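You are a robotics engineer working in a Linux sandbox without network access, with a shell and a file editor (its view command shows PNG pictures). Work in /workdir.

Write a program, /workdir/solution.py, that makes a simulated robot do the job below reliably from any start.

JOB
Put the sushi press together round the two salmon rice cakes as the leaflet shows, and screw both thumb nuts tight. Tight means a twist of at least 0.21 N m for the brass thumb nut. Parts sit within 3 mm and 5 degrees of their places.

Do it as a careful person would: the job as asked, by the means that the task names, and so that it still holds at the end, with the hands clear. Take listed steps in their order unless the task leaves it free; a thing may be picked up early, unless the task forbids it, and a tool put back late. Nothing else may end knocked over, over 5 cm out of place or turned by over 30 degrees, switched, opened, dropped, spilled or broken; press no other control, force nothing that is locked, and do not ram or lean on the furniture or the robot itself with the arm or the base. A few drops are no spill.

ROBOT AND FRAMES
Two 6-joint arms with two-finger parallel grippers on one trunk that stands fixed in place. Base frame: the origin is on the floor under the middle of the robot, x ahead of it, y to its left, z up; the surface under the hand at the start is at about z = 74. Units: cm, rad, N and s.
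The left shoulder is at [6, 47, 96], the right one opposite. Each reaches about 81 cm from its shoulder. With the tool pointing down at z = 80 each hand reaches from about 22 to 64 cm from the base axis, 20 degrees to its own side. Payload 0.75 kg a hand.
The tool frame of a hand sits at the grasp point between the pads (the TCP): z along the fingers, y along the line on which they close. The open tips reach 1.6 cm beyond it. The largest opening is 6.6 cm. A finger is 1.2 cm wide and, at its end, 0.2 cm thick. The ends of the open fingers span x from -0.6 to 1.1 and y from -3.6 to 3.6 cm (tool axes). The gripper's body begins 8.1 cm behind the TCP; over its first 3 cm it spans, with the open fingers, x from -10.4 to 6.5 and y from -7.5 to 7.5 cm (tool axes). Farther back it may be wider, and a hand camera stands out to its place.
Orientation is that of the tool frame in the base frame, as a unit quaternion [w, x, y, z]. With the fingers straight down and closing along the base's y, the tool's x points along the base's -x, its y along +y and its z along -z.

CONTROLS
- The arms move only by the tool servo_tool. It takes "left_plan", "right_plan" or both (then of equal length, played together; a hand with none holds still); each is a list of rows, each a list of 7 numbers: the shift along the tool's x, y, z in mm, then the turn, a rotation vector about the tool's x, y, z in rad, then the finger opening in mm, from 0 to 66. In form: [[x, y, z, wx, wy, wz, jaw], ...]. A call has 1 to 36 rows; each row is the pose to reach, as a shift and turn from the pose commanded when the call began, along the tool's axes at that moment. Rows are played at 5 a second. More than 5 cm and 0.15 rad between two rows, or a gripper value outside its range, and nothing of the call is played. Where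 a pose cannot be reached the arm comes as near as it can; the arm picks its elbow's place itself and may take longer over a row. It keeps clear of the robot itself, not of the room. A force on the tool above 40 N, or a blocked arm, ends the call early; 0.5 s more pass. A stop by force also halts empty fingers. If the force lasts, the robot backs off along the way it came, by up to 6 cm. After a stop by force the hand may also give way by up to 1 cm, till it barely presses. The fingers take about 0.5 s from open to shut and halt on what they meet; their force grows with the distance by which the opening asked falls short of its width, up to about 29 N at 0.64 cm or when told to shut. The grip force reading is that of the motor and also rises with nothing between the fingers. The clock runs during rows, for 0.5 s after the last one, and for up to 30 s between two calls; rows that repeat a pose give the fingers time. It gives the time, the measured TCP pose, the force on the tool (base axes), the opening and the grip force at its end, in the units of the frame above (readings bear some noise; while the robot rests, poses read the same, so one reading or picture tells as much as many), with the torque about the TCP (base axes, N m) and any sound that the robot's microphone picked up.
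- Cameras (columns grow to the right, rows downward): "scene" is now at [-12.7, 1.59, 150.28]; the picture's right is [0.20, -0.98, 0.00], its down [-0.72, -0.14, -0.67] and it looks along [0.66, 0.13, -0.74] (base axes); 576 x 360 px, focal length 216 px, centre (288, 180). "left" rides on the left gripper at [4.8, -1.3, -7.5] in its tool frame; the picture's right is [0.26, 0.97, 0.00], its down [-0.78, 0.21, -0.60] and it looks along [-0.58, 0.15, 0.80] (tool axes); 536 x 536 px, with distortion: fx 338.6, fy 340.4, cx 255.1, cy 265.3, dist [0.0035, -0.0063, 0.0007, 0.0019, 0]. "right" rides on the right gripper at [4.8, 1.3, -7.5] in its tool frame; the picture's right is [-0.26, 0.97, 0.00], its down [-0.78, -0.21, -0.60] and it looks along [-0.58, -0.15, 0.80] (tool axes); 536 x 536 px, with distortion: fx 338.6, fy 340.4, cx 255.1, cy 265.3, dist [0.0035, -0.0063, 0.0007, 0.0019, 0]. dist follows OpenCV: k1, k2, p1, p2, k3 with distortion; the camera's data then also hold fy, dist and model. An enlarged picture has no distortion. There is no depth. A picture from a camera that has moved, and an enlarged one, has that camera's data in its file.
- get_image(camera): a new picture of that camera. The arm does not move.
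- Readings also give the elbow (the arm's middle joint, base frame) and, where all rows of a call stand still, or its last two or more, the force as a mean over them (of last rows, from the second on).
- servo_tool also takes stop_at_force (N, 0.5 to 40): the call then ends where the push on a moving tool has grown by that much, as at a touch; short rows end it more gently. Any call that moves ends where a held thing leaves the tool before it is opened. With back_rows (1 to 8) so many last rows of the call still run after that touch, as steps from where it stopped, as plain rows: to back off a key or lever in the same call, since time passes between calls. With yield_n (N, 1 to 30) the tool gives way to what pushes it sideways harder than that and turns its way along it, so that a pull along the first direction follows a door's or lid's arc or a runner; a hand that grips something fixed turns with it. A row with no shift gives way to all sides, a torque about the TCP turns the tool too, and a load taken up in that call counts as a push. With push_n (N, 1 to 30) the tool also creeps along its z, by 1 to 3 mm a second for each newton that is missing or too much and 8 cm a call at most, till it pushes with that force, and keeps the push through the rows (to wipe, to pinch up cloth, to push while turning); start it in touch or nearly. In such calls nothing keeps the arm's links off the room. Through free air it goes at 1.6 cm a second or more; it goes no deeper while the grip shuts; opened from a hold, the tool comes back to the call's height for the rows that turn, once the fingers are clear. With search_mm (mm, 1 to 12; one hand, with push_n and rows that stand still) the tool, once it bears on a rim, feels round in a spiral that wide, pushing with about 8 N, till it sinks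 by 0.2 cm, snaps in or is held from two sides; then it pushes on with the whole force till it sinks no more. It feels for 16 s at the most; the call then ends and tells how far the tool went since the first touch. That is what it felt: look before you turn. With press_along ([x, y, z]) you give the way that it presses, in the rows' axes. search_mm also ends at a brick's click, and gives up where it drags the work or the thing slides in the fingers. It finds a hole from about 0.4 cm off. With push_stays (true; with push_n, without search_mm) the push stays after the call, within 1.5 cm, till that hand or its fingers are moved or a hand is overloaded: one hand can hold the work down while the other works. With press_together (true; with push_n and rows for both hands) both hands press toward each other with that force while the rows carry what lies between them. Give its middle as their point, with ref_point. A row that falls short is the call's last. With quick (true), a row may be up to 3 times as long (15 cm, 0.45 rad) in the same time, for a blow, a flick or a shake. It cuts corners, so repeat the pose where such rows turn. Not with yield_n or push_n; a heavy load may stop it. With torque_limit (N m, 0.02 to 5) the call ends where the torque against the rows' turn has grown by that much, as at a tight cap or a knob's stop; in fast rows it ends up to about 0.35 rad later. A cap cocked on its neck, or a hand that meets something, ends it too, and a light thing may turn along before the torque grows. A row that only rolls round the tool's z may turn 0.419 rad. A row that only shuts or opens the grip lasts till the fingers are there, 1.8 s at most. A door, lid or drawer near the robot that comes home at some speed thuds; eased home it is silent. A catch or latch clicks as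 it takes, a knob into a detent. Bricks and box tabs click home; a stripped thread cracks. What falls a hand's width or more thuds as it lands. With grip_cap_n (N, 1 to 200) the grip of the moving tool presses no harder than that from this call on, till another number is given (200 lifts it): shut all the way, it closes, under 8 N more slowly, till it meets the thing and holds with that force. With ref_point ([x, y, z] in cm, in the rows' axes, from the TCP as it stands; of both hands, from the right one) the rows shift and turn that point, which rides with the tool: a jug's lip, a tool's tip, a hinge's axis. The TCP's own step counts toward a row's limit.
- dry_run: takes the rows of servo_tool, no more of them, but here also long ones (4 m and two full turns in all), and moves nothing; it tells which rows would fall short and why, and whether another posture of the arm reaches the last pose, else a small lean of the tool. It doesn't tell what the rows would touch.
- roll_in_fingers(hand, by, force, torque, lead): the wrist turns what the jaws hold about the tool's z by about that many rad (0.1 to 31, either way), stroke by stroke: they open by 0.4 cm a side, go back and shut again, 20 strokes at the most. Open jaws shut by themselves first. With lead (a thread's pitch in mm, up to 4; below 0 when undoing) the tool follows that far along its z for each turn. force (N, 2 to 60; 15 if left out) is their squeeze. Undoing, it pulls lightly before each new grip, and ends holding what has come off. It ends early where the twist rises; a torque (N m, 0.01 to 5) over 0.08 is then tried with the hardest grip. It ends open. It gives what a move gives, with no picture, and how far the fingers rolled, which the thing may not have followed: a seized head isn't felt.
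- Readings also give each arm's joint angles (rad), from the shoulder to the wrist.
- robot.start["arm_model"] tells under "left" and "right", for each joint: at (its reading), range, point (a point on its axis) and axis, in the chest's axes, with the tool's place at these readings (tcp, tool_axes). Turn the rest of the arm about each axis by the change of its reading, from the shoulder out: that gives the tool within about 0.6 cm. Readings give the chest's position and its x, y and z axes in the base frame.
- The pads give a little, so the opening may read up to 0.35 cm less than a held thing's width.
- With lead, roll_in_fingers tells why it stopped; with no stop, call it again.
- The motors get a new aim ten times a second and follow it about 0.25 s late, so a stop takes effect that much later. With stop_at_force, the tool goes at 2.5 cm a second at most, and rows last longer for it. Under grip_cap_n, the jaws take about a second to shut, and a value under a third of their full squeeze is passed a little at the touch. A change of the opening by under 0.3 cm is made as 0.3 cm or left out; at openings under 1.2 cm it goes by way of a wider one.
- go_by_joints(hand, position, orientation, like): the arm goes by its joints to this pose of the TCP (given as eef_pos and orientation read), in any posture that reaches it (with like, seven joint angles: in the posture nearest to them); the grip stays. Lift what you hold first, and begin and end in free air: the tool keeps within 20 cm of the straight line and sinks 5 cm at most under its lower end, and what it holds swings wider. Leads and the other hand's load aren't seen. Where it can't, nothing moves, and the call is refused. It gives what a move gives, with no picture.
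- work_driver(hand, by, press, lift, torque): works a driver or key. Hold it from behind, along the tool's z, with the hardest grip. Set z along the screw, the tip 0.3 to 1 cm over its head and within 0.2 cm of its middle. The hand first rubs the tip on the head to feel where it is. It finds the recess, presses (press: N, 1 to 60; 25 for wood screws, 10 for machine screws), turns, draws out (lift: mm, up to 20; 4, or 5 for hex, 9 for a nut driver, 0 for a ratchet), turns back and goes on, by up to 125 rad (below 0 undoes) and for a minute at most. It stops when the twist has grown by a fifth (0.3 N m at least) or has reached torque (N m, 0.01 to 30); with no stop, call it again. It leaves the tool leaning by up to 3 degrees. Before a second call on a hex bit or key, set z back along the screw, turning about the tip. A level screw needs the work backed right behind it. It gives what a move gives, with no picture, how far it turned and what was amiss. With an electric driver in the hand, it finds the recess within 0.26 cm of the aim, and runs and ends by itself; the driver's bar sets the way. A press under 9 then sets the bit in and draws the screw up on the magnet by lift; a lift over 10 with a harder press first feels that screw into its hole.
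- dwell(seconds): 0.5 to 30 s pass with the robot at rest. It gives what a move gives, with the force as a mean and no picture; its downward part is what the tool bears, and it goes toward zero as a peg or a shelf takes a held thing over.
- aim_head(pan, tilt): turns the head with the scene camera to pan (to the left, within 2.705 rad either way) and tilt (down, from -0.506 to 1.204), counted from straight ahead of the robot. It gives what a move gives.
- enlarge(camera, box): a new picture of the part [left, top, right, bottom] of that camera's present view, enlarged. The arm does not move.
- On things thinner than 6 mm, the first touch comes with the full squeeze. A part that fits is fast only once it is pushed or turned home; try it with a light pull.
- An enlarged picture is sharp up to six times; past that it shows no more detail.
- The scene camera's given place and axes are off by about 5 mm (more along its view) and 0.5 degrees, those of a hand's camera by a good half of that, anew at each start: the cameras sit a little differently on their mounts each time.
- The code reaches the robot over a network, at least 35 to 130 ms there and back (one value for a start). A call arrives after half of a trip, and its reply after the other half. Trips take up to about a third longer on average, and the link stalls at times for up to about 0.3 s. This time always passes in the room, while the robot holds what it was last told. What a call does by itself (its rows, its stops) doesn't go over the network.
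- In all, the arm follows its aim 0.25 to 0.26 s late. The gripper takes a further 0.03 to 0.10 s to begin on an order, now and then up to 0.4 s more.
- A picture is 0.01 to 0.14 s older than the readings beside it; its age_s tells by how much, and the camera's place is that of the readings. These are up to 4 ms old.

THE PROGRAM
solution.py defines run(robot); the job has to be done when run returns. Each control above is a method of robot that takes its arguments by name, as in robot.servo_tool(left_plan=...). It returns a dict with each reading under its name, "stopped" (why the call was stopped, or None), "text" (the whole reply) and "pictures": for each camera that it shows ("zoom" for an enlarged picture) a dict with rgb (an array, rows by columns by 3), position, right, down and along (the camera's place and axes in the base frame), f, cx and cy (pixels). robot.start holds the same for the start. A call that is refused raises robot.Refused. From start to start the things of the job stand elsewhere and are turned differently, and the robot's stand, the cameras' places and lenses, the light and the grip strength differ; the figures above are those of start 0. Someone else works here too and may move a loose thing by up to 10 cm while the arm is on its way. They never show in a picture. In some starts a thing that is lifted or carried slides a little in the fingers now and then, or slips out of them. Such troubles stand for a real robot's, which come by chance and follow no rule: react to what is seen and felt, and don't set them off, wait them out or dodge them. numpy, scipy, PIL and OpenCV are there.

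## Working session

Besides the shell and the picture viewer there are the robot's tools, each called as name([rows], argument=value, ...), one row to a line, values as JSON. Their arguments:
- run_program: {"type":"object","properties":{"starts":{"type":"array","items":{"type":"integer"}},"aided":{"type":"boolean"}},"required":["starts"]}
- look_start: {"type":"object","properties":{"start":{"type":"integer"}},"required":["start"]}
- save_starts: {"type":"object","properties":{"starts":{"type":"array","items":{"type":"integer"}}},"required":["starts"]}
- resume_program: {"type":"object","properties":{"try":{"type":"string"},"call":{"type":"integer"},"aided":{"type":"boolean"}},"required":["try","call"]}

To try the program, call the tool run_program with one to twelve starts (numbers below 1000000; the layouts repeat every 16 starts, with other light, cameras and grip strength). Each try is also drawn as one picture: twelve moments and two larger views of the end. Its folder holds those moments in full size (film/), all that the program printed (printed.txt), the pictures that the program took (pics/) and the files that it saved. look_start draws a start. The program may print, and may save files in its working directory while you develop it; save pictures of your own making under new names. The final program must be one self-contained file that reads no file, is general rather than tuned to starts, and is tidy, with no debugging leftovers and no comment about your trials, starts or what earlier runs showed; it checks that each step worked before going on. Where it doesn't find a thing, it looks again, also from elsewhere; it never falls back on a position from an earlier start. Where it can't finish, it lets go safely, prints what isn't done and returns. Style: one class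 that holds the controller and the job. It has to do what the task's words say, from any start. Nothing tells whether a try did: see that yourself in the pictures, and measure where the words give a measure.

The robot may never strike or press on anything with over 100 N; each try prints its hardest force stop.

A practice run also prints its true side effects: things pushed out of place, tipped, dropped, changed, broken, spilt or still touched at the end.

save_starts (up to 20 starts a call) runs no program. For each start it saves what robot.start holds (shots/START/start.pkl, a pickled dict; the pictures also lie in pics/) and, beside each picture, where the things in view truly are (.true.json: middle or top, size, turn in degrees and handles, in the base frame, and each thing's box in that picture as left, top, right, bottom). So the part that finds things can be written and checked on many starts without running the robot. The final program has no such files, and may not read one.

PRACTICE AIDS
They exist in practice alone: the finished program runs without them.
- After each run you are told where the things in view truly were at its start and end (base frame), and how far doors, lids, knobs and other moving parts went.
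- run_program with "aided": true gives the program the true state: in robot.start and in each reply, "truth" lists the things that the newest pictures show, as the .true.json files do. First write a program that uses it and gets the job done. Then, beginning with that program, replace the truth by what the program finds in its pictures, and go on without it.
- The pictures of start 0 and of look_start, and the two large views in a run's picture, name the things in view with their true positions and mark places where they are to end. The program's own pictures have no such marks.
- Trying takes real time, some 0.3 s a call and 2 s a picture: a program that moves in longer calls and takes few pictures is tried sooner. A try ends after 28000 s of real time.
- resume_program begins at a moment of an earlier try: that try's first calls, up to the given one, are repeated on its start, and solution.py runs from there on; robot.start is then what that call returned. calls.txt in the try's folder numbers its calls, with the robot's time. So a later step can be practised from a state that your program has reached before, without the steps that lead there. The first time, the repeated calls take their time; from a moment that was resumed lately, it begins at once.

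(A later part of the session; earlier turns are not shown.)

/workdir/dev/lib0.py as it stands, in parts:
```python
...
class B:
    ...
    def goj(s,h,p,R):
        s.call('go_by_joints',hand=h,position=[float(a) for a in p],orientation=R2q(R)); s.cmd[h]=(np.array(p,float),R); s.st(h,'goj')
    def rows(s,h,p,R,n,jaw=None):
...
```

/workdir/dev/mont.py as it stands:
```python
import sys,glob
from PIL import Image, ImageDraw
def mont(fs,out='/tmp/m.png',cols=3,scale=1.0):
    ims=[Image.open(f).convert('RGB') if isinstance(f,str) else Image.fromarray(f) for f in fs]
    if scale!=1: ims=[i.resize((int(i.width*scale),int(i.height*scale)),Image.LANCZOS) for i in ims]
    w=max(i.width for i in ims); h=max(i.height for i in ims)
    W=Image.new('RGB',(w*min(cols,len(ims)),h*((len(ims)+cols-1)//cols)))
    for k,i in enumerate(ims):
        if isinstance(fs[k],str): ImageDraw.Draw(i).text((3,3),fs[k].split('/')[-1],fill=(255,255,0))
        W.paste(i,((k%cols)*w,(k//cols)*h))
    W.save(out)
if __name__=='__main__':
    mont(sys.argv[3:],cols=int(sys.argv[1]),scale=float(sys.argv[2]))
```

View /tmp/m.png

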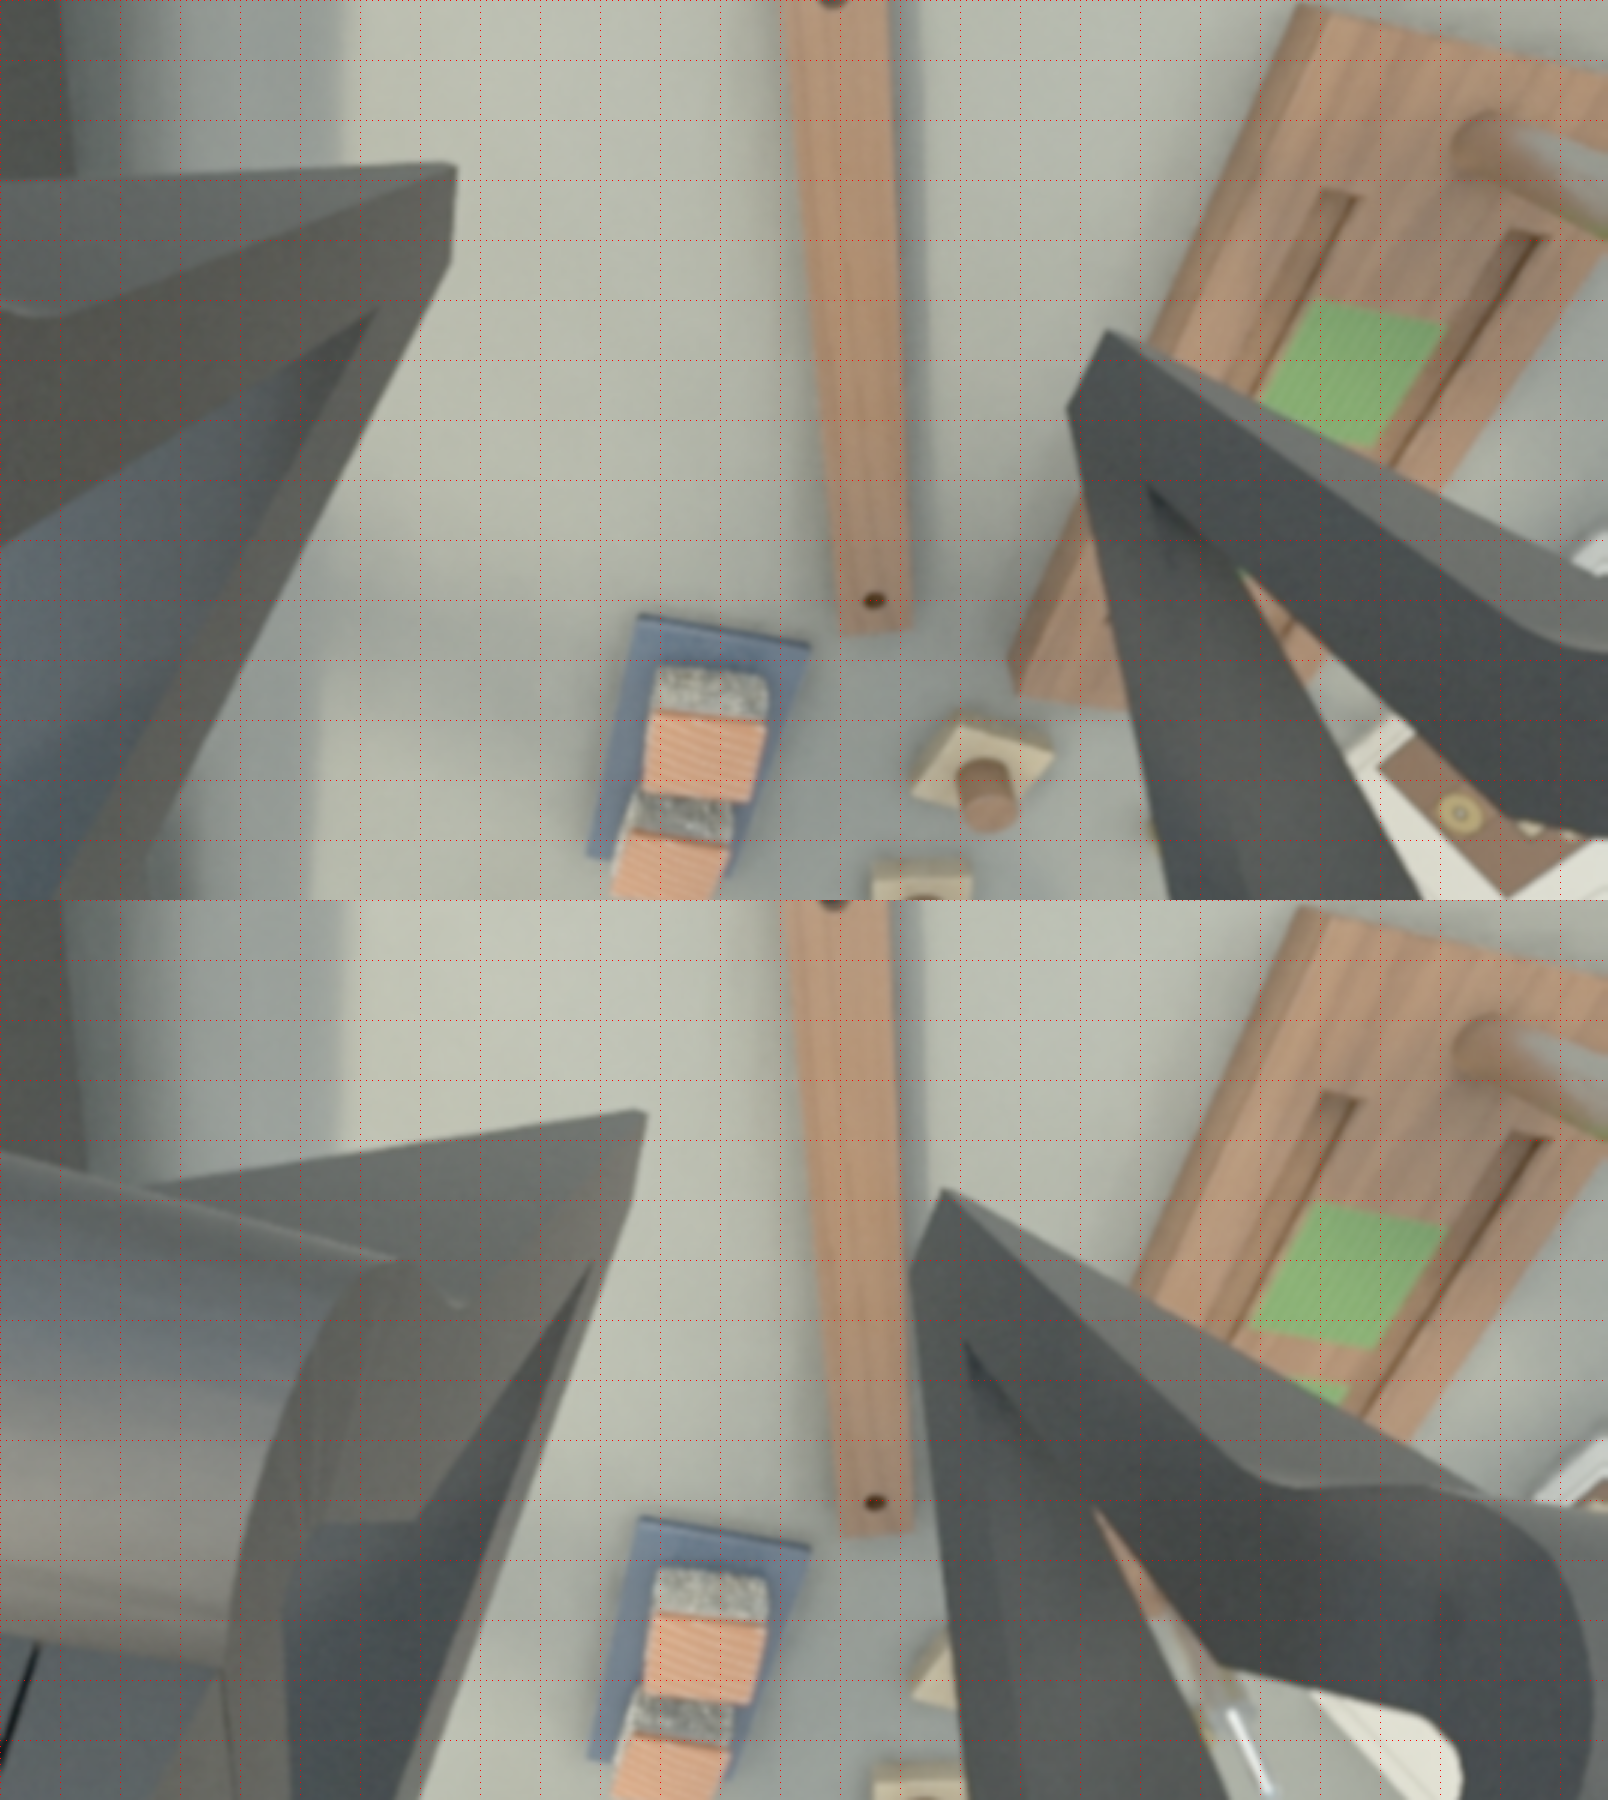

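```bash
cd /workdir/dev; mkdir -p old; cp p1_geom.py p2_see.py p3_arm.py dbg.py dimfit.py colfit.py old/
cat > p1_geom.py <<'EOF'
"""Assembles the sushi press with two arms.

Every part has a small 3-D model. The head camera finds the parts, and the hand cameras refine their
poses by fitting the models' edges to the pictures. One hand carries a part while the other watches it,
so that each part is lined up by what is seen and not by the joint readings. Units: cm, rad, N.
"""
from itertools import combinations, product
from types import SimpleNamespace as Record

import cv2
import numpy as np
from scipy.spatial import ConvexHull
from scipy.spatial.transform import Rotation

# ---------------------------------------------------------------- poses

TABLE_Z = 74.0
TABLE_FRONT = 22.5
X, Y, Z = np.eye(3)


def turn(rotvec):
    return cv2.Rodrigues(np.asarray(rotvec, float))[0]


def rotvec_of(R):
    return Rotation.from_matrix(R[:3, :3]).as_rotvec()


def pose(p=(0, 0, 0), R=None):
    T = np.eye(4)
    T[:3, 3] = p
    if R is not None:
        T[:3, :3] = R
    return T


def flat_pose(x, y, yaw, z=TABLE_Z):
    return pose((x, y, z), turn(Z * yaw))


def inverse(T):
    return pose(-T[:3, :3].T @ T[:3, 3], T[:3, :3].T)


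def carry(T, points):
    return np.asarray(points) @ T[:3, :3].T + T[:3, 3]


def shifted(T, shift):
    return pose(T[:3, 3] + shift, T[:3, :3])


def nudged(T, step, pivot=None):
    """T turned about pivot (else its origin) by step[3:] and shifted by step[:3], in world axes."""
    R, pivot = turn(step[3:]), T[:3, 3] if pivot is None else pivot
    return pose(pivot + R @ (T[:3, 3] - pivot) + step[:3], R @ T[:3, :3])


def difference(A, B):
    """The step that nudged() needs to bring B to A."""
    return np.r_[A[:3, 3] - B[:3, 3], rotvec_of(A[:3, :3] @ B[:3, :3].T)]


def line_of_poses(waypoints, step, swing=0.1):
    """Poses along straight lines between the waypoints, the first one left out."""
    poses = []
    for A, B in zip(waypoints, waypoints[1:]):
        whole = difference(B, A)
        count = int(np.ceil(max(length(whole[:3]) / step, length(whole[3:]) / swing) - 1e-6))
        poses += [nudged(A, whole * (i + 1) / count) for i in range(count)]
    return poses or [waypoints[-1]]


def yaw_of(T):
    return np.arctan2(T[1, 0], T[0, 0])


def wrap(angle, period=2 * np.pi):
    return (angle + period / 2) % period - period / 2


def unit(v):
    v = np.asarray(v, float)
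    return v / np.maximum(np.linalg.norm(v, axis=-1, keepdims=True), 1e-9)


def length(v):
    return float(np.linalg.norm(v))


# ---------------------------------------------------------------- models

GREY, PINE, CHERRY, LEAF, SALMON, BLUE, BRASS, BLACK, PAPER, STEEL, RICE = range(11)
CORNER, MARK, BARREL = range(3)
MOST_PLANES = 14

BASE_TOP, GROOVE_Y, GROOVE_FLOOR, LEAF_X = 2.25, 3.2, 1.65, 3.2
POST_X, POST_RADIUS, POST_SHOULDER, STUD_TOP = 11.21, 0.85, 9.25, 12.62
SLOT_X, BOARD_THICKNESS, LONG_HEIGHT, SHORT_HEIGHT = 6.4, 1.21, 4.79, 4.17
CAKE_SIDE, CAKE_HEIGHT, KNOB_RADIUS, BAR_WIDTH, BAR_HEIGHT = 4.7, 3.15, 1.29, 3.0, 1.58
NUT_RADIUS, NUT_HEIGHT = 1.46, 1.6
TIP_Z, FULL_OPENING = 1.55, 6.6


def edge_rows(a, b, n1, n2, material, kind=CORNER, radius=0.0, beyond=-1):
    """Points along the edge a-b, with the two faces' normals (for a mark: the face's, and the way out)."""
    a, b = np.asarray(a, float), np.asarray(b, float)
    count = max(1, round(length(b - a) / 0.2))
    shares = (np.arange(count) + 0.5) / count
    rest = np.r_[unit(b - a), n1, n2, radius, kind, material, beyond, length(b - a) / count]
    return np.c_[a + shares[:, None] * (b - a), np.tile(rest, (count, 1))]


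def sides(outline):
    """Start, end and outward normal of each side of an anticlockwise outline."""
    a = np.asarray(outline, float)
    b = np.roll(a, -1, axis=0)
    return a, b, unit(b - a)[:, ::-1] * [1, -1]


def oblong(x0, x1, y0, y1):
    return [(x0, y0), (x1, y0), (x1, y1), (x0, y1)]


def ring(x, radius, count):
    angles = np.arange(count) * 2 * np.pi / count
    return np.c_[x + radius * np.cos(angles), radius * np.sin(angles)]


def hull(corners, material):
    """A convex solid: its planes, and its edges as two corners with the normals of the faces that meet there."""
    corners = np.asarray(corners, float)
    planes = np.unique(ConvexHull(corners).equations.round(6) + 0.0, axis=0) * [1, 1, 1, -1]
    touch = np.abs(corners @ planes[:, :3].T - planes[:, 3]) < 1e-3
    edges = [(corners[i], corners[j], *planes[touch[i] & touch[j], :3][:2])
             for i, j in combinations(range(len(corners)), 2) if np.sum(touch[i] & touch[j]) > 1]
    return Record(corners=corners, planes=planes, edges=edges, material=material)


def prism(outline, low, high, material, axes=(X, Y, Z)):
    flat = np.asarray(outline, float) @ axes[:2]
    return hull(np.r_[flat + low * axes[2], flat + high * axes[2]], material)


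def prism_edges(outline, low, high, material, radius=0.0, axes=(X, Y, Z), upright=True):
    a, b, normals = (part @ axes[:2] for part in sides(outline))
    rows = []
    for i in range(len(a)):
        for level, cap in ((low, -axes[2]), (high, axes[2])):
            rows.append(edge_rows(a[i] + level * axes[2], b[i] + level * axes[2], cap, normals[i], material, radius=radius))
        if upright and normals[i - 1] @ (b[i] - a[i]) < 0:
            rows.append(edge_rows(a[i] + low * axes[2], a[i] + high * axes[2], normals[i - 1], normals[i], material,
                                  radius=radius))
    return rows


def mark_edges(outline, level, material, beyond, face=Z):
    """The outline of a patch or a hole on a level face. A hole has the material of what lies beyond it."""
    return [edge_rows((*a, level), (*b, level), face, (*normal, 0), material, MARK, beyond=beyond)
            for a, b, normal in zip(*sides(outline))]


def barrel_edges(x, radius, low, high, material):
    return [edge_rows((x, 0, start), (x, 0, end), X, Y, material, BARREL, radius)
            for start, end in ((low, high), (high, low))]


def model(solids, edges=(), symmetry=np.pi):
    """Solids for hiding and touching, and edges for matching with pictures."""
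    rows = np.concatenate([np.zeros((0, 17)), *edges])
    skin = np.concatenate([np.linspace(a, b, 2 + int(length(b - a) / 0.7)) for s in solids for a, b, *_ in s.edges])
    low, high = skin.min(axis=0), skin.max(axis=0)
    return Record(solids=solids, planes=np.array([np.resize(s.planes, (MOST_PLANES, 4)) for s in solids]),
                  materials=np.array([s.material for s in solids]), skin=np.unique(skin.round(2), axis=0),
                  low=low, high=high, middle=(low + high) / 2, reach=length(high - low) / 2, symmetry=symmetry,
                  point=rows[:, 0:3], tangent=rows[:, 3:6], n1=rows[:, 6:9], n2=rows[:, 9:12], radius=rows[:, 12],
                  kind=rows[:, 13].astype(int), material=rows[:, 14].astype(int), beyond=rows[:, 15].astype(int),
                  span=rows[:, 16])


def base_model():
    plate = oblong(-13.5, 13.5, -6, 6)
    solids, edges = [prism(plate, 0, BASE_TOP, CHERRY)], prism_edges(plate, 0, BASE_TOP, CHERRY, 0.03)
    for side in (-1, 1):
        post, leaf = side * POST_X, oblong(side * LEAF_X - 2.4, side * LEAF_X + 2.4, -2.5, 2.5)
        solids += [prism(leaf, BASE_TOP - 0.2, BASE_TOP + 0.005, LEAF),
                   prism(ring(post, POST_RADIUS, 8), BASE_TOP, POST_SHOULDER, STEEL),
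                   prism(ring(post, 0.38, 8), POST_SHOULDER, STUD_TOP, STEEL)]
        edges += mark_edges(leaf, BASE_TOP, LEAF, CHERRY)
        edges += mark_edges(oblong(-8.9, 8.9, side * GROOVE_Y - 0.64, side * GROOVE_Y + 0.64), BASE_TOP, CHERRY, CHERRY)
        edges += barrel_edges(post, POST_RADIUS, BASE_TOP + 1, POST_SHOULDER, STEEL)
        edges += barrel_edges(post, 0.37, POST_SHOULDER + 0.3, STUD_TOP - 0.2, STEEL)
        edges += prism_edges(ring(post, POST_RADIUS, 16), 0, POST_SHOULDER, STEEL, upright=False)[1::2]
        edges += prism_edges(ring(post, 0.26, 12), 0, STUD_TOP, STEEL, upright=False)[1::2]
    return model(solids, edges)


def board_model(half, height, slots, depth, slots_up):
    axes, slot, chamfer, thick = (X, Z, Y), 0.655, 0.16, BOARD_THICKNESS / 2
    outline, ends = [(-half, 0), (half, 0), (half, height)], [half]
    for x in sorted(slots, reverse=True):
        outline += [(x + slot + chamfer, height), (x + slot, height - chamfer), (x + slot, height - depth),
                    (x - slot, height - depth), (x - slot, height - chamfer), (x - slot - chamfer, height)]
        ends += [x + slot, x - slot]
    outline.append((-half, height))
    ends.append(-half)
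    pieces = [oblong(-half, half, 0, height - depth)]
    pieces += [oblong(ends[i + 1], ends[i], 0, height) for i in range(0, len(ends), 2)]
    if not slots_up:
        outline, *pieces = ([(x, height - z) for x, z in reversed(shape)] for shape in [outline, *pieces])
    return model([prism(piece, -thick, thick, PINE, axes) for piece in pieces],
                 prism_edges(outline, -thick, thick, PINE, 0.04, axes))


def bar_model():
    plank = oblong(-13, 13, -BAR_WIDTH / 2, BAR_WIDTH / 2)
    edges = prism_edges(plank, 0, BAR_HEIGHT, CHERRY, 0.03)
    for x, (level, face) in product((-POST_X, POST_X), ((0, -Z), (BAR_HEIGHT, Z))):
        edges += mark_edges(ring(x, 0.48, 16), level, CHERRY, CHERRY, face)
    return model([prism(plank, 0, BAR_HEIGHT, CHERRY)], edges)


def block_model():
    square, plate, top = oblong(-2.5, 2.5, -2.5, 2.5), 1.19, 3.5
    return model([prism(square, 0, plate, PINE), prism(ring(0, KNOB_RADIUS, 12), plate, top, CHERRY)],
                 prism_edges(square, 0, plate, PINE, 0.04) + barrel_edges(0, KNOB_RADIUS, plate, top - 0.1, CHERRY)
                 + prism_edges(ring(0, KNOB_RADIUS, 32), plate, top, CHERRY, 0.03, upright=False), np.pi / 2)


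def cake_model():
    square, rice = oblong(*np.array([-1, 1, -1, 1]) * CAKE_SIDE / 2), CAKE_HEIGHT - 0.55
    return model([prism(square, 0, rice, RICE), prism(square, rice, CAKE_HEIGHT, SALMON)],
                 prism_edges(square, rice, CAKE_HEIGHT, SALMON, 0.15) + prism_edges(square, 0, rice, RICE)[0::3], np.pi / 2)


def nut_model():
    boss = 0.3
    return model([prism(ring(0, NUT_RADIUS, 12), 0, NUT_HEIGHT, BRASS)],
                 prism_edges(ring(0, NUT_RADIUS, 36), boss, NUT_HEIGHT, BRASS, upright=False)
                 + barrel_edges(0, NUT_RADIUS, boss, NUT_HEIGHT, BRASS)
                 + mark_edges(ring(0, 0.4, 16), NUT_HEIGHT, BRASS, BRASS), 0.0)


FINGER = dict(z=TIP_Z, xa=0.6, xb=-0.6, y=0.0, t=0.15, sa=0.25, sb=0.25, si=0.1, so=0.42)  # DEV


def finger_model(side, f=FINGER):
    """A wedge in the tool's frame, with the inside of its tip at y = 0."""
    def section(back):
        return [(x, side * y, f["z"] - back) for x in (f["xb"] - f["sb"] * back, f["xa"] + f["sa"] * back)
                for y in (f["y"] + f["si"] * back, f["y"] + f["t"] + f["so"] * back)]

    tip = hull(section(0) + section(2.5), BLACK)
    root = [(x, side * y, TIP_Z - 9) for x in (-3, 3) for y in (0.9, 2.7)]
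    return model([hull(section(0) + section(5.5), BLACK), hull(section(5.5) + root, BLACK)],
                 [edge_rows(*edge, BLACK) for edge in tip.edges if max(edge[0][2], edge[1][2]) > 0])


def palm_model():
    boxes = [(-2.6, 2.6, -7.5, 7.5, -11.3, -7.8), (-3.6, 3.2, -3.2, 3.2, -22, -10), (-11, -3, -2.3, 2.3, -14.7, -9.3),
             (2, 6.6, -2.2, 2.2, -10, -7.6)]
    return model([prism(oblong(*box[:4]), *box[4:], BLACK) for box in boxes])


def plain_model(outline, low, high, material, radius=0.0, axes=(X, Y, Z)):
    return model([prism(outline, low, high, material, axes)], prism_edges(outline, low, high, material, radius, axes))


MODELS = {
    "base": base_model(), "bar": bar_model(), "block": block_model(), "cake": cake_model(), "nut": nut_model(),
    "long board": board_model(8.78, LONG_HEIGHT, (-SLOT_X, 0, SLOT_X), 2.18, True),
    "short board": board_model(5.37, SHORT_HEIGHT, (-GROOVE_Y, GROOVE_Y), 2.12, False),
    "platter": plain_model(oblong(-8.25, 8.25, -3.9, 3.9), 0, 0.8, BLUE, 0.15),
    "leaflet": plain_model([(-9.65, 0), (9.65, 0), (0, 26.5)], -21, 21, PAPER, axes=(Y, Z, X)),
    "finger+": finger_model(1), "finger-": finger_model(-1), "palm": palm_model(),
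}


def new_thing(name, T, trusted=True):
    """Only the edges of trusted things are matched with pictures; the others just hide what is behind them."""
    return Record(name=name, model=MODELS[name], T=T, trusted=trusted, seat=None, support=0.0, seen=0)


def middle_of(thing):
    return carry(thing.T, thing.model.middle)


def gripper_things(T, opening):
    return [new_thing(name, T @ pose(Y * side * opening / 2), False)
            for name, side in (("finger+", 1), ("finger-", -1), ("palm", 0))]


def bulk(things):
    """The things as one obstacle: points on their edges, and the planes of their solids."""
    planes = []
    for thing in things:
        normals = thing.model.planes[..., :3] @ thing.T[:3, :3].T
        planes.append(np.dstack([normals, thing.model.planes[..., 3] + normals @ thing.T[:3, 3]]))
    corners = [carry(thing.T, solid.corners) for thing in things for solid in thing.model.solids]
    return Record(points=np.concatenate([carry(thing.T, thing.model.skin) for thing in things]),
                  planes=np.concatenate(planes), low=np.array([c.min(axis=0) for c in corners]),
                  high=np.array([c.max(axis=0) for c in corners]))


def gap_to_points(body, points, far):
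    gap = far
    points = points[np.all((points > body.low.min(axis=0) - far) & (points < body.high.max(axis=0) + far), axis=1)]
    if len(points):
        for i in np.flatnonzero(np.all((body.low < points.max(axis=0) + far) & (body.high > points.min(axis=0) - far), axis=1)):
            gap = min(gap, np.min(np.max(body.planes[i, :, :3] @ points.T - body.planes[i, :, 3:], axis=0)))
    return gap


def gap_between(mover, T, fixed, far=3.0, table=True):
    """The least distance, up to far, from a bulk at pose T to a fixed bulk and the table."""
    points = carry(T, mover.points)
    gap = min(gap_to_points(fixed, points, far), gap_to_points(mover, carry(inverse(T), fixed.points), far))
    return min(gap, points[:, 2].min() - TABLE_Z) if table else gap
EOF
cat > p2_see.py <<'EOF'
from p1_geom import *  # DEV
# ---------------------------------------------------------------- pictures

# For each colour: mean, spread and correlations of log(R/G), log(B/G) and log brightness, against the table's grey.
COLOURS = {
    GREY: ((0.0, 0.0, -0.1), (0.03, 0.03, 0.25), (-0.5, 0.0, 0.0)),
    PINE: ((0.14, -0.21, 0.0), (0.035, 0.048, 0.35), (-0.6, -0.25, 0.4)),
    CHERRY: ((0.36, -0.24, -0.5), (0.055, 0.055, 0.32), (-0.65, 0.05, 0.25)),
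    LEAF: ((-0.38, -0.6, -0.38), (0.07, 0.09, 0.25), (0.6, 0.2, 0.2)),
    SALMON: ((0.47, -0.34, 0.04), (0.11, 0.11, 0.18), (-0.88, -0.6, 0.55)),
    BLUE: ((-0.15, 0.27, -0.62), (0.06, 0.06, 0.28), (-0.8, 0.3, -0.25)),
    BRASS: ((0.17, -0.52, -0.38), (0.04, 0.1, 0.33), (-0.5, 0.2, 0.1)),
    BLACK: ((0.01, 0.0, -1.2), (0.05, 0.045, 0.27), (-0.4, 0.0, 0.0)),
    PAPER: ((0.03, -0.01, 0.38), (0.03, 0.03, 0.11), (-0.5, 0.0, 0.0)),
}
# The colours in which each material may show.
LOOKS = {m: [m] for m in COLOURS} | {GREY: [GREY, PAPER], STEEL: [GREY, PAPER, BLACK], RICE: [GREY, PAPER]}


def colour_features(rgb, white):
    logs = np.log(rgb / np.float32(white) + np.float32(0.04))
    return np.stack([logs[..., 0] - logs[..., 1], logs[..., 2] - logs[..., 1], logs.mean(axis=-1)], axis=-1)


def colour_odds(rgb, white):
    """How well each pixel suits each material, from 0 to 1."""
    features = np.ascontiguousarray(colour_features(rgb, white).reshape(-1, 3).T)
    odds = np.empty((len(COLOURS), features.shape[1]), np.float32)
    for colour, (mean, spread, (a, b, c)) in COLOURS.items():
        covariance = np.outer(spread, spread) * [[1, a, b], [a, 1, c], [b, c, 1]]
        whiten = np.linalg.inv(np.linalg.cholesky(covariance)).astype(np.float32)
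        off = whiten @ (features - np.float32(mean)[:, None])
        odds[colour] = np.linalg.det(whiten) * (1 + np.sum(off * off, axis=0) / 8) ** -5.5
    odds /= odds.sum(axis=0) + 1e-5
    return np.array([odds[LOOKS[m]].sum(axis=0) for m in range(len(LOOKS))]).reshape(-1, *rgb.shape[:2])


def nearest_rotation(columns):
    u, _, vt = np.linalg.svd(np.array(columns).T)
    return u @ vt


def camera_pose(picture):
    return pose(picture["position"], nearest_rotation([picture["right"], picture["down"], picture["along"]]))


def new_view(picture, camera):
    """A picture freed of distortion. camera.T is where it is believed to have been taken from."""
    K = np.array([[picture["f"], 0, picture["cx"]], [0, picture.get("fy", picture["f"]), picture["cy"]], [0, 0, 1]])
    rgb = picture["rgb"].astype(np.float32)
    if np.any(picture.get("dist", 0)):
        maps = cv2.initUndistortRectifyMap(K, np.array(picture["dist"], float), None, K, rgb.shape[1::-1], cv2.CV_32FC1)
        rgb = cv2.remap(rgb, *maps, cv2.INTER_LINEAR, borderMode=cv2.BORDER_REPLICATE)
    return Record(camera=camera, focal=np.diag(K)[:2], centre=K[:2, 2] - 0.5, size=np.array(rgb.shape[1::-1]),
                  rgb=cv2.GaussianBlur(rgb, (0, 0), 0.7), odds=None)


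def project(view, points):
    """Pixels and depths of world points."""
    local = (points - view.camera.T[:3, 3]) @ view.camera.T[:3, :3]
    return local[..., :2] / np.maximum(local[..., 2:], 0.5) * view.focal + view.centre, local[..., 2]


def rays(view, pixels):
    local = (np.asarray(pixels, float) - view.centre) / view.focal
    return np.concatenate([local, np.ones_like(local[..., :1])], axis=-1) @ view.camera.T[:3, :3].T


def on_level(view, pixels, z):
    eye, way = view.camera.T[:3, 3], rays(view, pixels)
    return eye + way * ((z - eye[2]) / np.minimum(way[..., 2:], -1e-3))


def in_picture(view, pixels, margin=0):
    return np.all((pixels >= margin) & (pixels <= view.size - 1 - margin), axis=-1)


def odds_at(view, material, pixels):
    at = np.clip(np.rint(pixels), 0, view.size - 1).astype(int)
    return view.odds[material, at[..., 1], at[..., 0]]


def table_white(view, things, known=None):
    """The colour of the bare table in this picture, or the known one where too little of it shows."""
    grid = np.stack(np.meshgrid(np.arange(4, view.size[0], 12), np.arange(4, view.size[1], 12)), axis=-1).reshape(-1, 2)
    spots = on_level(view, grid, TABLE_Z)
    bare = (spots[:, 0] > TABLE_FRONT + 2) & (spots[:, 0] < 80) & (np.abs(spots[:, 1]) < 55)
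    bare &= np.isinf(first_hit(view.camera.T[:3, 3], spots, things)[0])
    seen = view.rgb[grid[bare, 1], grid[bare, 0]]
    if known is None:
        known = np.median(seen[seen.sum(axis=1) > 0.6 * np.percentile(seen.sum(axis=1), 75)], axis=0)
    white = known
    for tolerance in (0.15, 0.08):
        features = colour_features(seen, white)
        like = (np.abs(features[:, :2]).max(axis=1) < tolerance) & (features[:, 2] > -0.5)
        if like.sum() < 60:
            return known
        white = np.median(seen[like], axis=0)
    return white


def first_hit(eye, targets, things, inset=0.0):
    """Where each ray from eye through a target first meets a thing (1 is the target), and the material there."""
    nearest, material = np.full(len(targets), np.inf), np.full(len(targets), GREY)
    ways = unit(targets - eye)
    for thing in things:
        shape, middle = thing.model, middle_of(thing) - eye
        near = np.flatnonzero(middle @ middle - (ways @ middle) ** 2 < shape.reach ** 2)
        if not len(near):
            continue
        planes = shape.planes[:, :max(len(s.planes) for s in shape.solids)]
        rate = planes[..., :3] @ ((targets[near] - eye) @ thing.T[:3, :3]).T
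        rate[np.abs(rate) < 1e-9] = 1e-9
        cross = (planes[..., 3] - inset - planes[..., :3] @ ((eye - thing.T[:3, 3]) @ thing.T[:3, :3]))[..., None] / rate
        enter, leave = np.where(rate < 0, cross, -np.inf).max(axis=1), np.where(rate > 0, cross, np.inf).min(axis=1)
        enter[(enter >= leave) | (enter < 0.05)] = np.inf
        which, reach = enter.argmin(axis=0), enter.min(axis=0)
        closer = reach < nearest[near]
        nearest[near[closer]], material[near[closer]] = reach[closer], shape.materials[which[closer]]
    return nearest, material


def dot(a, b):
    return np.einsum("ij,ij->i", a, b)


def visible_edges(view, subjects, things, spacing=5.0):
    """Points on the edges of the subjects that should show, with the materials inside and outside of them."""
    def joined(key, convert=lambda thing, values: values):
        return np.concatenate([convert(thing, getattr(thing.model, key)) for thing in subjects])

    eye = view.camera.T[:3, 3]
    owner = np.repeat(np.arange(len(subjects)), [len(thing.model.point) for thing in subjects])
    point = joined("point", lambda thing, values: carry(thing.T, values))
    pixel, depth = project(view, point)
    ahead = (depth > 2) & in_picture(view, pixel, -20)
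    owner, point = owner[ahead], point[ahead]
    tangent, n1, n2 = (joined(key, lambda thing, values: values @ thing.T[:3, :3].T)[ahead] for key in ("tangent", "n1", "n2"))
    radius, kind, material, beyond, span = (joined(key)[ahead] for key in ("radius", "kind", "material", "beyond", "span"))
    sight = unit(eye - point)
    face1, face2, bend = dot(n1, sight), dot(n2, sight), dot(n1, n2)
    corner, mark, barrel = (kind == k for k in (CORNER, MARK, BARREL))
    crease = corner & (face1 > 0) & (face2 > 0)
    across = unit(np.cross(tangent, sight))
    lit = np.where((n1[:, 2] > n2[:, 2])[:, None], n2 - n1, n1 - n2)
    outward = np.where(mark[:, None], n2, np.where(crease[:, None], lit, n1 + n2))
    across *= np.where(barrel | (dot(across, outward) > 0), 1, -1)[:, None]
    point = point - (corner * radius / (1 + bend + 1e-6))[:, None] * (n1 + n2)
    point += radius[:, None] * np.where(crease[:, None], unit(n1 + n2), across)
    pixel, depth = project(view, point)
    run = project(view, point + tangent * span[:, None])[0] - pixel
    shown = barrel | (mark & (face1 > 0.15)) | (corner & (np.maximum(face1, face2) > 0))
    shown &= ~crease | ((np.minimum(face1, face2) > 0.15) & (bend < 0.5) & (material != BLACK))
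    shown &= in_picture(view, pixel, 4)
    passed = np.floor(np.cumsum(np.linalg.norm(run, axis=1) * shown) / spacing)
    keep = np.flatnonzero(shown & (np.diff(passed, prepend=-1) > 0))
    keep = keep[first_hit(eye, point[keep], things, 0.06)[0] > 1 - 0.1 / depth[keep]]
    normal = unit(run[keep])[:, ::-1] * [1, -1]
    normal *= np.sign(dot(normal, project(view, point[keep] + 0.05 * across[keep])[0] - pixel[keep]))[:, None]
    inside, outside = material[keep], first_hit(eye, eye + rays(view, pixel[keep] + 3 * normal), things)[1]
    outside = np.where(mark[keep], beyond[keep], np.where(crease[keep], inside, outside))
    step = np.where(mark[keep] & (inside == outside), 1, 0) - (crease & (np.abs(n1[:, 2] - n2[:, 2]) > 0.7))[keep]
    return Record(view=view, owner=owner[keep], point=point[keep], pixel=pixel[keep], normal=normal, inside=inside,
                  outside=outside, step=step, outline=(inside != outside) & (outside != BLACK) & (inside < STEEL))


def match_edges(edges, reach):
    """Gives each edge point the likeliest edge in the picture along its normal, and a weight for it."""
    view, steps = edges.view, np.arange(-reach - 4, reach + 5)
    line = (edges.pixel[:, None] + steps[:, None] * edges.normal[:, None]).astype(np.float32)
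    colour = np.sqrt(cv2.remap(view.rgb, line[..., 0], line[..., 1], cv2.INTER_LINEAR, borderMode=cv2.BORDER_REPLICATE))
    slope = colour[:, 4:-2] - colour[:, 2:-4]
    brighter = slope.sum(axis=2) * edges.step[:, None]
    strength = np.where(edges.step[:, None] != 0, np.maximum(brighter, 0) / 3 ** 0.5, np.linalg.norm(slope, axis=2))
    own, other = odds_at(view, edges.inside[:, None], line), odds_at(view, edges.outside[:, None], line)
    black = odds_at(view, BLACK, line) * ~np.isin(edges.inside, (STEEL, BLACK))[:, None]
    hole = (edges.step > 0)[:, None]
    own = np.where(hole, own + black, own)
    plain = (edges.outside == GREY)[:, None] & (edges.inside < STEEL)[:, None]
    other = np.where(plain, np.maximum(other, 0.5 * (1 - own - black)), other)
    suits = (own[:, :-8] + own[:, 1:-7] + own[:, 2:-6]) * (other[:, 6:-2] + other[:, 7:-1] + other[:, 8:]) / 9
    before, peak, after = strength[:, :-2], strength[:, 1:-1], strength[:, 2:]
    quality = (peak >= before) * (peak > after) * peak ** 2 / (peak ** 2 + 0.6 ** 2) * suits
    quality *= in_picture(view, line[:, 4:-4], 2) & (edges.outside != BLACK)[:, None]
    best = np.argmax(quality * np.sqrt(peak) * np.exp(-0.5 * (steps[4:-4] / (0.7 * reach)) ** 2), axis=1)
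    at = (np.arange(len(best)), best)
    fraction = 0.5 * (before[at] - after[at]) / np.minimum(before[at] - 2 * peak[at] + after[at], -1e-6)
    edges.found = edges.pixel + (best - reach + np.clip(fraction, -0.5, 0.5))[:, None] * edges.normal
    edges.weight = np.where(quality[at] > 0.1, quality[at], 0) * np.where(edges.inside == edges.outside, 0.5, 1.0)
    edges.hidden = (black[:, reach:reach + 9].max(axis=1) > 0.6) & ~hole[:, 0]


# ---------------------------------------------------------------- fitting models to pictures

def among(item, items):
    return any(item is other for other in items)


def without(items, *unwanted):
    return [item for item in items if not among(item, unwanted)]


def covariance_of(spread, axes=np.eye(3)):
    both = np.kron(np.eye(2), axes)
    return both @ np.diag(np.square(spread) + 1e-10) @ both.T


def on_table(shift, swing):
    return covariance_of([shift, shift, 0, 0, 0, swing])


def freedom(bodies, pivot, covariance):
    """Lets cameras and things move as one, about a pivot, by about as much as the covariance says."""
    return Record(bodies=bodies, pivot=np.array(pivot), covariance=covariance, total=np.zeros(6))


def use_freedom(free, step):
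    for body in free.bodies:
        body.T = nudged(body.T, step, free.pivot + free.total[:3])
    free.total = free.total + step


def pixel_gain(edges, subjects, free, directions):
    """How far each edge point moves along a direction in the picture for each of a freedom's six steps."""
    view = edges.view
    pixel, depth = project(view, edges.point)
    gain = np.c_[directions * view.focal, -dot(directions, pixel - view.centre)] / depth[:, None] @ view.camera.T[:3, :3].T
    sign = np.array([among(thing, free.bodies) for thing in subjects], float)[edges.owner] - among(view.camera, free.bodies)
    return sign[:, None] * np.c_[gain, np.cross(edges.point - free.pivot - free.total[:3], gain)]


def align_coarsely(views, subjects, things, free):
    """Searches one freedom for the step that lays the outlines best on their colours."""
    parts = []
    for view in views:
        edges = visible_edges(view, subjects, things, 9.0)
        gain = np.stack([pixel_gain(edges, subjects, free, np.tile(axis, (len(edges.point), 1))) for axis in np.eye(2)], axis=1)
        use = np.flatnonzero(edges.outline & gain.any(axis=(1, 2)))
        use = use[::1 + len(use) // 100]
        parts.append((view, edges.inside[use], edges.pixel[use], edges.normal[use], gain[use].reshape(-1, 6)))
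    root, dice = np.linalg.cholesky(free.covariance), np.random.default_rng(0)
    best = np.zeros((1, 6))
    for scale, band in ((1.3, 7), (0.5, 5), (0.2, 4), (0.08, 3)):
        draws = np.r_[best, np.repeat(best, 600 // len(best), axis=0) + scale * dice.standard_normal((600, 6))]
        score = -0.5 * np.sum(draws ** 2, axis=1)
        for view, inside, pixel, normal, gain in parts:
            at = pixel + (draws @ root.T @ gain.T).reshape(len(draws), -1, 2)
            contrast = odds_at(view, inside, at - band * normal) - odds_at(view, inside, at + band * normal)
            score += np.sum(contrast * in_picture(view, at), axis=1)
        best = draws[np.argsort(-score)[:6]]
    use_freedom(free, root @ best[0])


def fit(views, subjects, things, freedoms, reaches=(9, 6, 4, 3)):
    """Uses the freedoms to lay the subjects' edges on those in the pictures.

    Each subject gets .seen, the number of its outline points that should show, and .support, the share of them found.
    """
    stiffness = np.zeros((6 * len(freedoms),) * 2)
    for i, free in enumerate(freedoms):
        stiffness[6 * i:6 * i + 6, 6 * i:6 * i + 6] = np.linalg.inv(free.covariance)
    for reach in reaches:
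        matches = [edges for edges in (visible_edges(view, subjects, things, 5.0 if reach < 6 else 8.0) for view in views)
                   if len(edges.point)]
        for edges in matches:
            match_edges(edges, reach)
            edges.gain = np.hstack([pixel_gain(edges, subjects, free, edges.normal) for free in freedoms])
            edges.noise = np.hypot(1.5, 0.06 * edges.view.focal[0] / project(edges.view, edges.point)[1])
            edges.miss = edges.offset = dot(edges.found - edges.pixel, edges.normal)
        for scale in (0.6, 0.45, 0.35, 0.25):
            normal, pull = stiffness.copy(), -stiffness @ np.concatenate([free.total for free in freedoms])
            for edges in matches:
                tolerance = np.maximum(scale * reach, 0.6 * edges.noise)
                weighted = edges.gain.T * (edges.weight / (1 + (edges.miss / tolerance) ** 2) ** 2 / edges.noise ** 2)
                normal, pull = normal + weighted @ edges.gain, pull + weighted @ edges.offset
            step = np.linalg.solve(normal, pull)
            for edges in matches:
                edges.miss = edges.offset - edges.gain @ step
        for i, free in enumerate(freedoms):
            use_freedom(free, step[6 * i:6 * i + 6])
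    remaining = np.linalg.inv(normal)
    for i, free in enumerate(freedoms):
        free.remaining = remaining[6 * i:6 * i + 6, 6 * i:6 * i + 6]
    found, expected = np.zeros((2, len(subjects)))
    for edges in matches:
        good = (edges.weight > 0.1) & (np.abs(edges.miss) < edges.noise)
        found += np.bincount(edges.owner, good & edges.outline, len(subjects))
        expected += np.bincount(edges.owner, (good | ~edges.hidden) & edges.outline, len(subjects))
    for thing, hits, count in zip(subjects, found, expected):
        thing.seen, thing.support = count, hits / max(count, 1)
    return matches
EOF
cat > dbg.py <<'EOF'
import os
os.environ.setdefault('OMP_NUM_THREADS','1')
from p2_see import *
import pickle
from mont import mont
np.set_printoptions(linewidth=200,precision=2,suppress=True)
NAMES={'sushi press base':'base','long slotted board':'long board','short slotted board':'short board','salmon rice cake':'cake','pressing block':'block','clamp bar':'bar','brass thumb nut':'nut','blue oblong platter':'platter','leaflet':'leaflet'}
def truth_things(tr):
    return [new_thing(NAMES[t['name']],flat_pose(*t['centre'][:2],np.radians(t['yaw']),t['foot_top_z'][0])) for t in tr if t['name'] in NAMES and t['tilt']<3]
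def overlay(view,things=None,matches=None,s=1.0):
    im=cv2.resize(view.rgb.clip(0,255).astype(np.uint8),None,fx=s,fy=s,interpolation=cv2.INTER_CUBIC)
    def dot_(p,c,r=1):
        q=(p+0.5)*s-0.5; cv2.circle(im,(int(round(q[0]*8)),int(round(q[1]*8))),int(r*6),c,-1,cv2.LINE_AA,3)
    if matches is None:
        for p in visible_edges(view,things,things,4).pixel: dot_(p,(0,255,255))
    else:
        for m in matches:
            if m.view is view:
                px=m.found-m.miss[:,None]*m.normal
                for p,w,e,n in zip(px,m.weight,m.miss,m.noise): dot_(p,(0,255,0) if w>0 and abs(e)<0.7*n else (255,0,0) if w>0 else (0,100,255))
    return im
PAL=np.array([[128,128,128],[255,220,130],[150,60,20],[0,200,0],[255,100,100],[0,0,255],[200,200,0],[0,0,0],[255,255,255]],np.uint8)
def labels(view):
    o=view.odds[:9].copy(); o[GREY]-=o[PAPER]
    return (PAL[o.argmax(0)]*(o.max(0)>0.3)[...,None]+np.uint8([255,0,255])*(o.max(0)<=0.3)[...,None]).astype(np.uint8)
def cam_of(pic): return Record(T=camera_pose(pic))
def load(run): return pickle.load(open(f'/workdir/runs/{run}/log.pkl','rb'))
def read_pose(r,h): return pose(r[h+'_eef_pos'],Rotation.from_quat(np.roll(r[h+'_orientation'],-1)).as_matrix())
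EOF
cat > /tmp/a.py <<'EOF'
import sys; sys.path.insert(0,'/workdir/dev')
from dbg import *
import p1_geom
from scipy.optimize import least_squares
data=[]
def add(r,pic,h):
    T=read_pose(r,h); cam=cam_of(pic); v=new_view(pic,cam); v.odds=colour_odds(v.rgb,table_white(v,[]))
    g=gripper_things(T,r[h+'_width']); fr=freedom([cam],cam.T[:3,3],covariance_of([.3]*3+[.005]*3))
    data.append(Record(v=v,T=T,w=r[h+'_width'],g=g,fr=fr,h=h))
for s in range(16):
    r=pickle.load(open(f'/workdir/shots/{s}/start.pkl','rb'))
    for h in('left','right'): add(r,r['pictures'][h],h)
L=load('007_start17')
add(L[192][2],L[193][2]['pictures']['left'],'left'); add(L[196][2],L[197][2]['pictures']['left'],'left'); data[-1].v.camera=data[-2].v.camera
F=dict(p1_geom.FINGER); keys=list(F)
for it in range(6):
    M={'finger+':finger_model(1,F),'finger-':finger_model(-1,F)}
    rows=[]
    for d in data:
        for t in d.g[:2]: t.model=M[t.name]
        if it==0: align_coarsely([d.v],d.g[:2],d.g[:2],d.fr)
        d.m=fit([d.v],d.g[:2],d.g[:2],[d.fr],(12,8,6) if it<3 else (5,4))
    H=np.eye(len(keys))/0.1**2; g=np.zeros(len(keys))
    for d in data[:-1]:
        m=d.m[0]; loc=carry(inverse(d.T),m.point); side=np.sign(loc[:,1]); back=F['z']-loc[:,2]; y=np.abs(loc[:,1])-d.w/2
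        a=loc[:,0]>0; outer=y>F['y']+F['t']/2+back*(F['si']+F['so'])/2
        G=m.gain[:,:3]@d.T[:3,:3]*-1
        J=dict(z=G[:,2],xa=G[:,0]*a,xb=G[:,0]*~a,y=0*G[:,1],t=G[:,1]*side*outer,sa=G[:,0]*a*back,sb=-G[:,0]*~a*back,si=0*G[:,1]*side*~outer*back,so=G[:,1]*side*outer*back)
        J=np.array([J[k] for k in keys]).T; w=m.weight/(1+(m.miss/2)**2)**2/m.noise**2
        P=np.linalg.inv(d.fr.covariance); A=P+m.gain.T@(m.gain*w[:,None]); B=m.gain.T@(J*w[:,None]); b=m.gain.T@(w*m.miss)-P@d.fr.total
        H+=J.T@(J*w[:,None])-B.T@np.linalg.solve(A,B); g+=J.T@(w*m.miss)-B.T@np.linalg.solve(A,b)
    for k,s in zip(keys,np.linalg.solve(H,g)): F[k]+=s
    print({k:round(float(v),3) for k,v in F.items()},np.mean([d.g[0].support for d in data]),np.mean([d.g[1].support for d in data]))
off=np.array([d.fr.total[:3]@d.T[:3,:3] for d in data]); print(off.mean(0),off.std(0)); print(off.T)
print(np.array([[d.g[0].support,d.g[1].support] for d in data]).T)
mont([overlay(d.v,None,d.m)[80:350] for d in data[:10]+data[-2:]],cols=3)
EOF
export OMP_NUM_THREADS=1 OPENBLAS_NUM_THREADS=1; time python3 /tmp/a.py
```

```text
{'z': 1.512, 'xa': 0.748, 'xb': -0.31, 'y': 0.0, 't': 0.191, 'sa': 0.203, 'sb': 0.325, 'si': 0.1, 'so': 0.459} 0.8952536440068409 0.8904704363325053
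{'z': 1.507, 'xa': 0.818, 'xb': -0.18, 'y': 0.0, 't': 0.184, 'sa': 0.192, 'sb': 0.355, 'si': 0.1, 'so': 0.473} 0.9946218487394958 0.9793028322440085
{'z': 1.492, 'xa': 0.858, 'xb': -0.133, 'y': 0.0, 't': 0.18, 'sa': 0.188, 'sb': 0.359, 'si': 0.1, 'so': 0.483} 0.9923459383753501 0.9967320261437908
{'z': 1.49, 'xa': 0.873, 'xb': -0.116, 'y': 0.0, 't': 0.177, 'sa': 0.188, 'sb': 0.36, 'si': 0.1, 'so': 0.484} 0.9919786096256684 0.9964349376114081
{'z': 1.49, 'xa': 0.879, 'xb': -0.11, 'y': 0.0, 't': 0.176, 'sa': 0.188, 'sb': 0.36, 'si': 0.1, 'so': 0.484} 0.9919786096256684 0.997326203208556
{'z': 1.489, 'xa': 0.882, 'xb': -0.108, 'y': 0.0, 't': 0.176, 'sa': 0.188, 'sb': 0.36, 'si': 0.1, 'so': 0.484} 0.9919786096256684 0.997326203208556
[-0.   -0.01  0.  ] [0.26 0.11 0.29]
[[-0.48 -0.07 -0.07 -0.33 -0.3   0.37  0.33 -0.01 -0.18 -0.88  0.32 -0.08 -0.22 -0.2   0.04  0.38  0.22 -0.04  0.12  0.19 -0.09  0.18 -0.1   0.21 -0.04  0.16  0.13  0.18  0.19  0.19 -0.2   0.01
  -0.04  0.  ]
 [ 0.05 -0.01 -0.1  -0.02  0.04 -0.03 -0.28 -0.1  -0.05  0.08  0.03  0.04  0.15  0.02  0.13 -0.    0.09 -0.26 -0.1  -0.01 -0.06  0.01  0.04  0.08 -0.07  0.08  0.03 -0.06  0.21  0.13 -0.19 -0.22
  -0.1   0.  ]
 [ 0.52  0.2  -0.1   0.07  0.12 -0.47 -0.43  0.17  0.01  0.65 -0.14  0.61  0.49  0.1  -0.36 -0.15 -0.23 -0.32 -0.32 -0.42  0.14  0.09  0.16 -0.23  0.1   0.21 -0.3  -0.08  0.06 -0.06  0.16  0.15
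  -0.37  0.  ]]
[[0.88 1.   1.   1.   1.   1.   1.   0.97 1.   1.   1.   1.   1.   0.94 1.   0.97 1.   1.   1.   1.   1.   1.   1.   1.   1.   1.   1.   1.   1.   1.   1.   1.   0.97 1.  ]
 [1.   1.   1.   1.   1.   1.   1.   1.   0.97 1.   1.   1.   1.   1.   0.97 1.   0.97 1.   1.   1.   1.   1.   1.   1.   1.   1.   1.   1.   1.   1.   1.   1.   1.   1.  ]]
real	0m3.630s
user	0m2.850s
sys	0m0.739s
```

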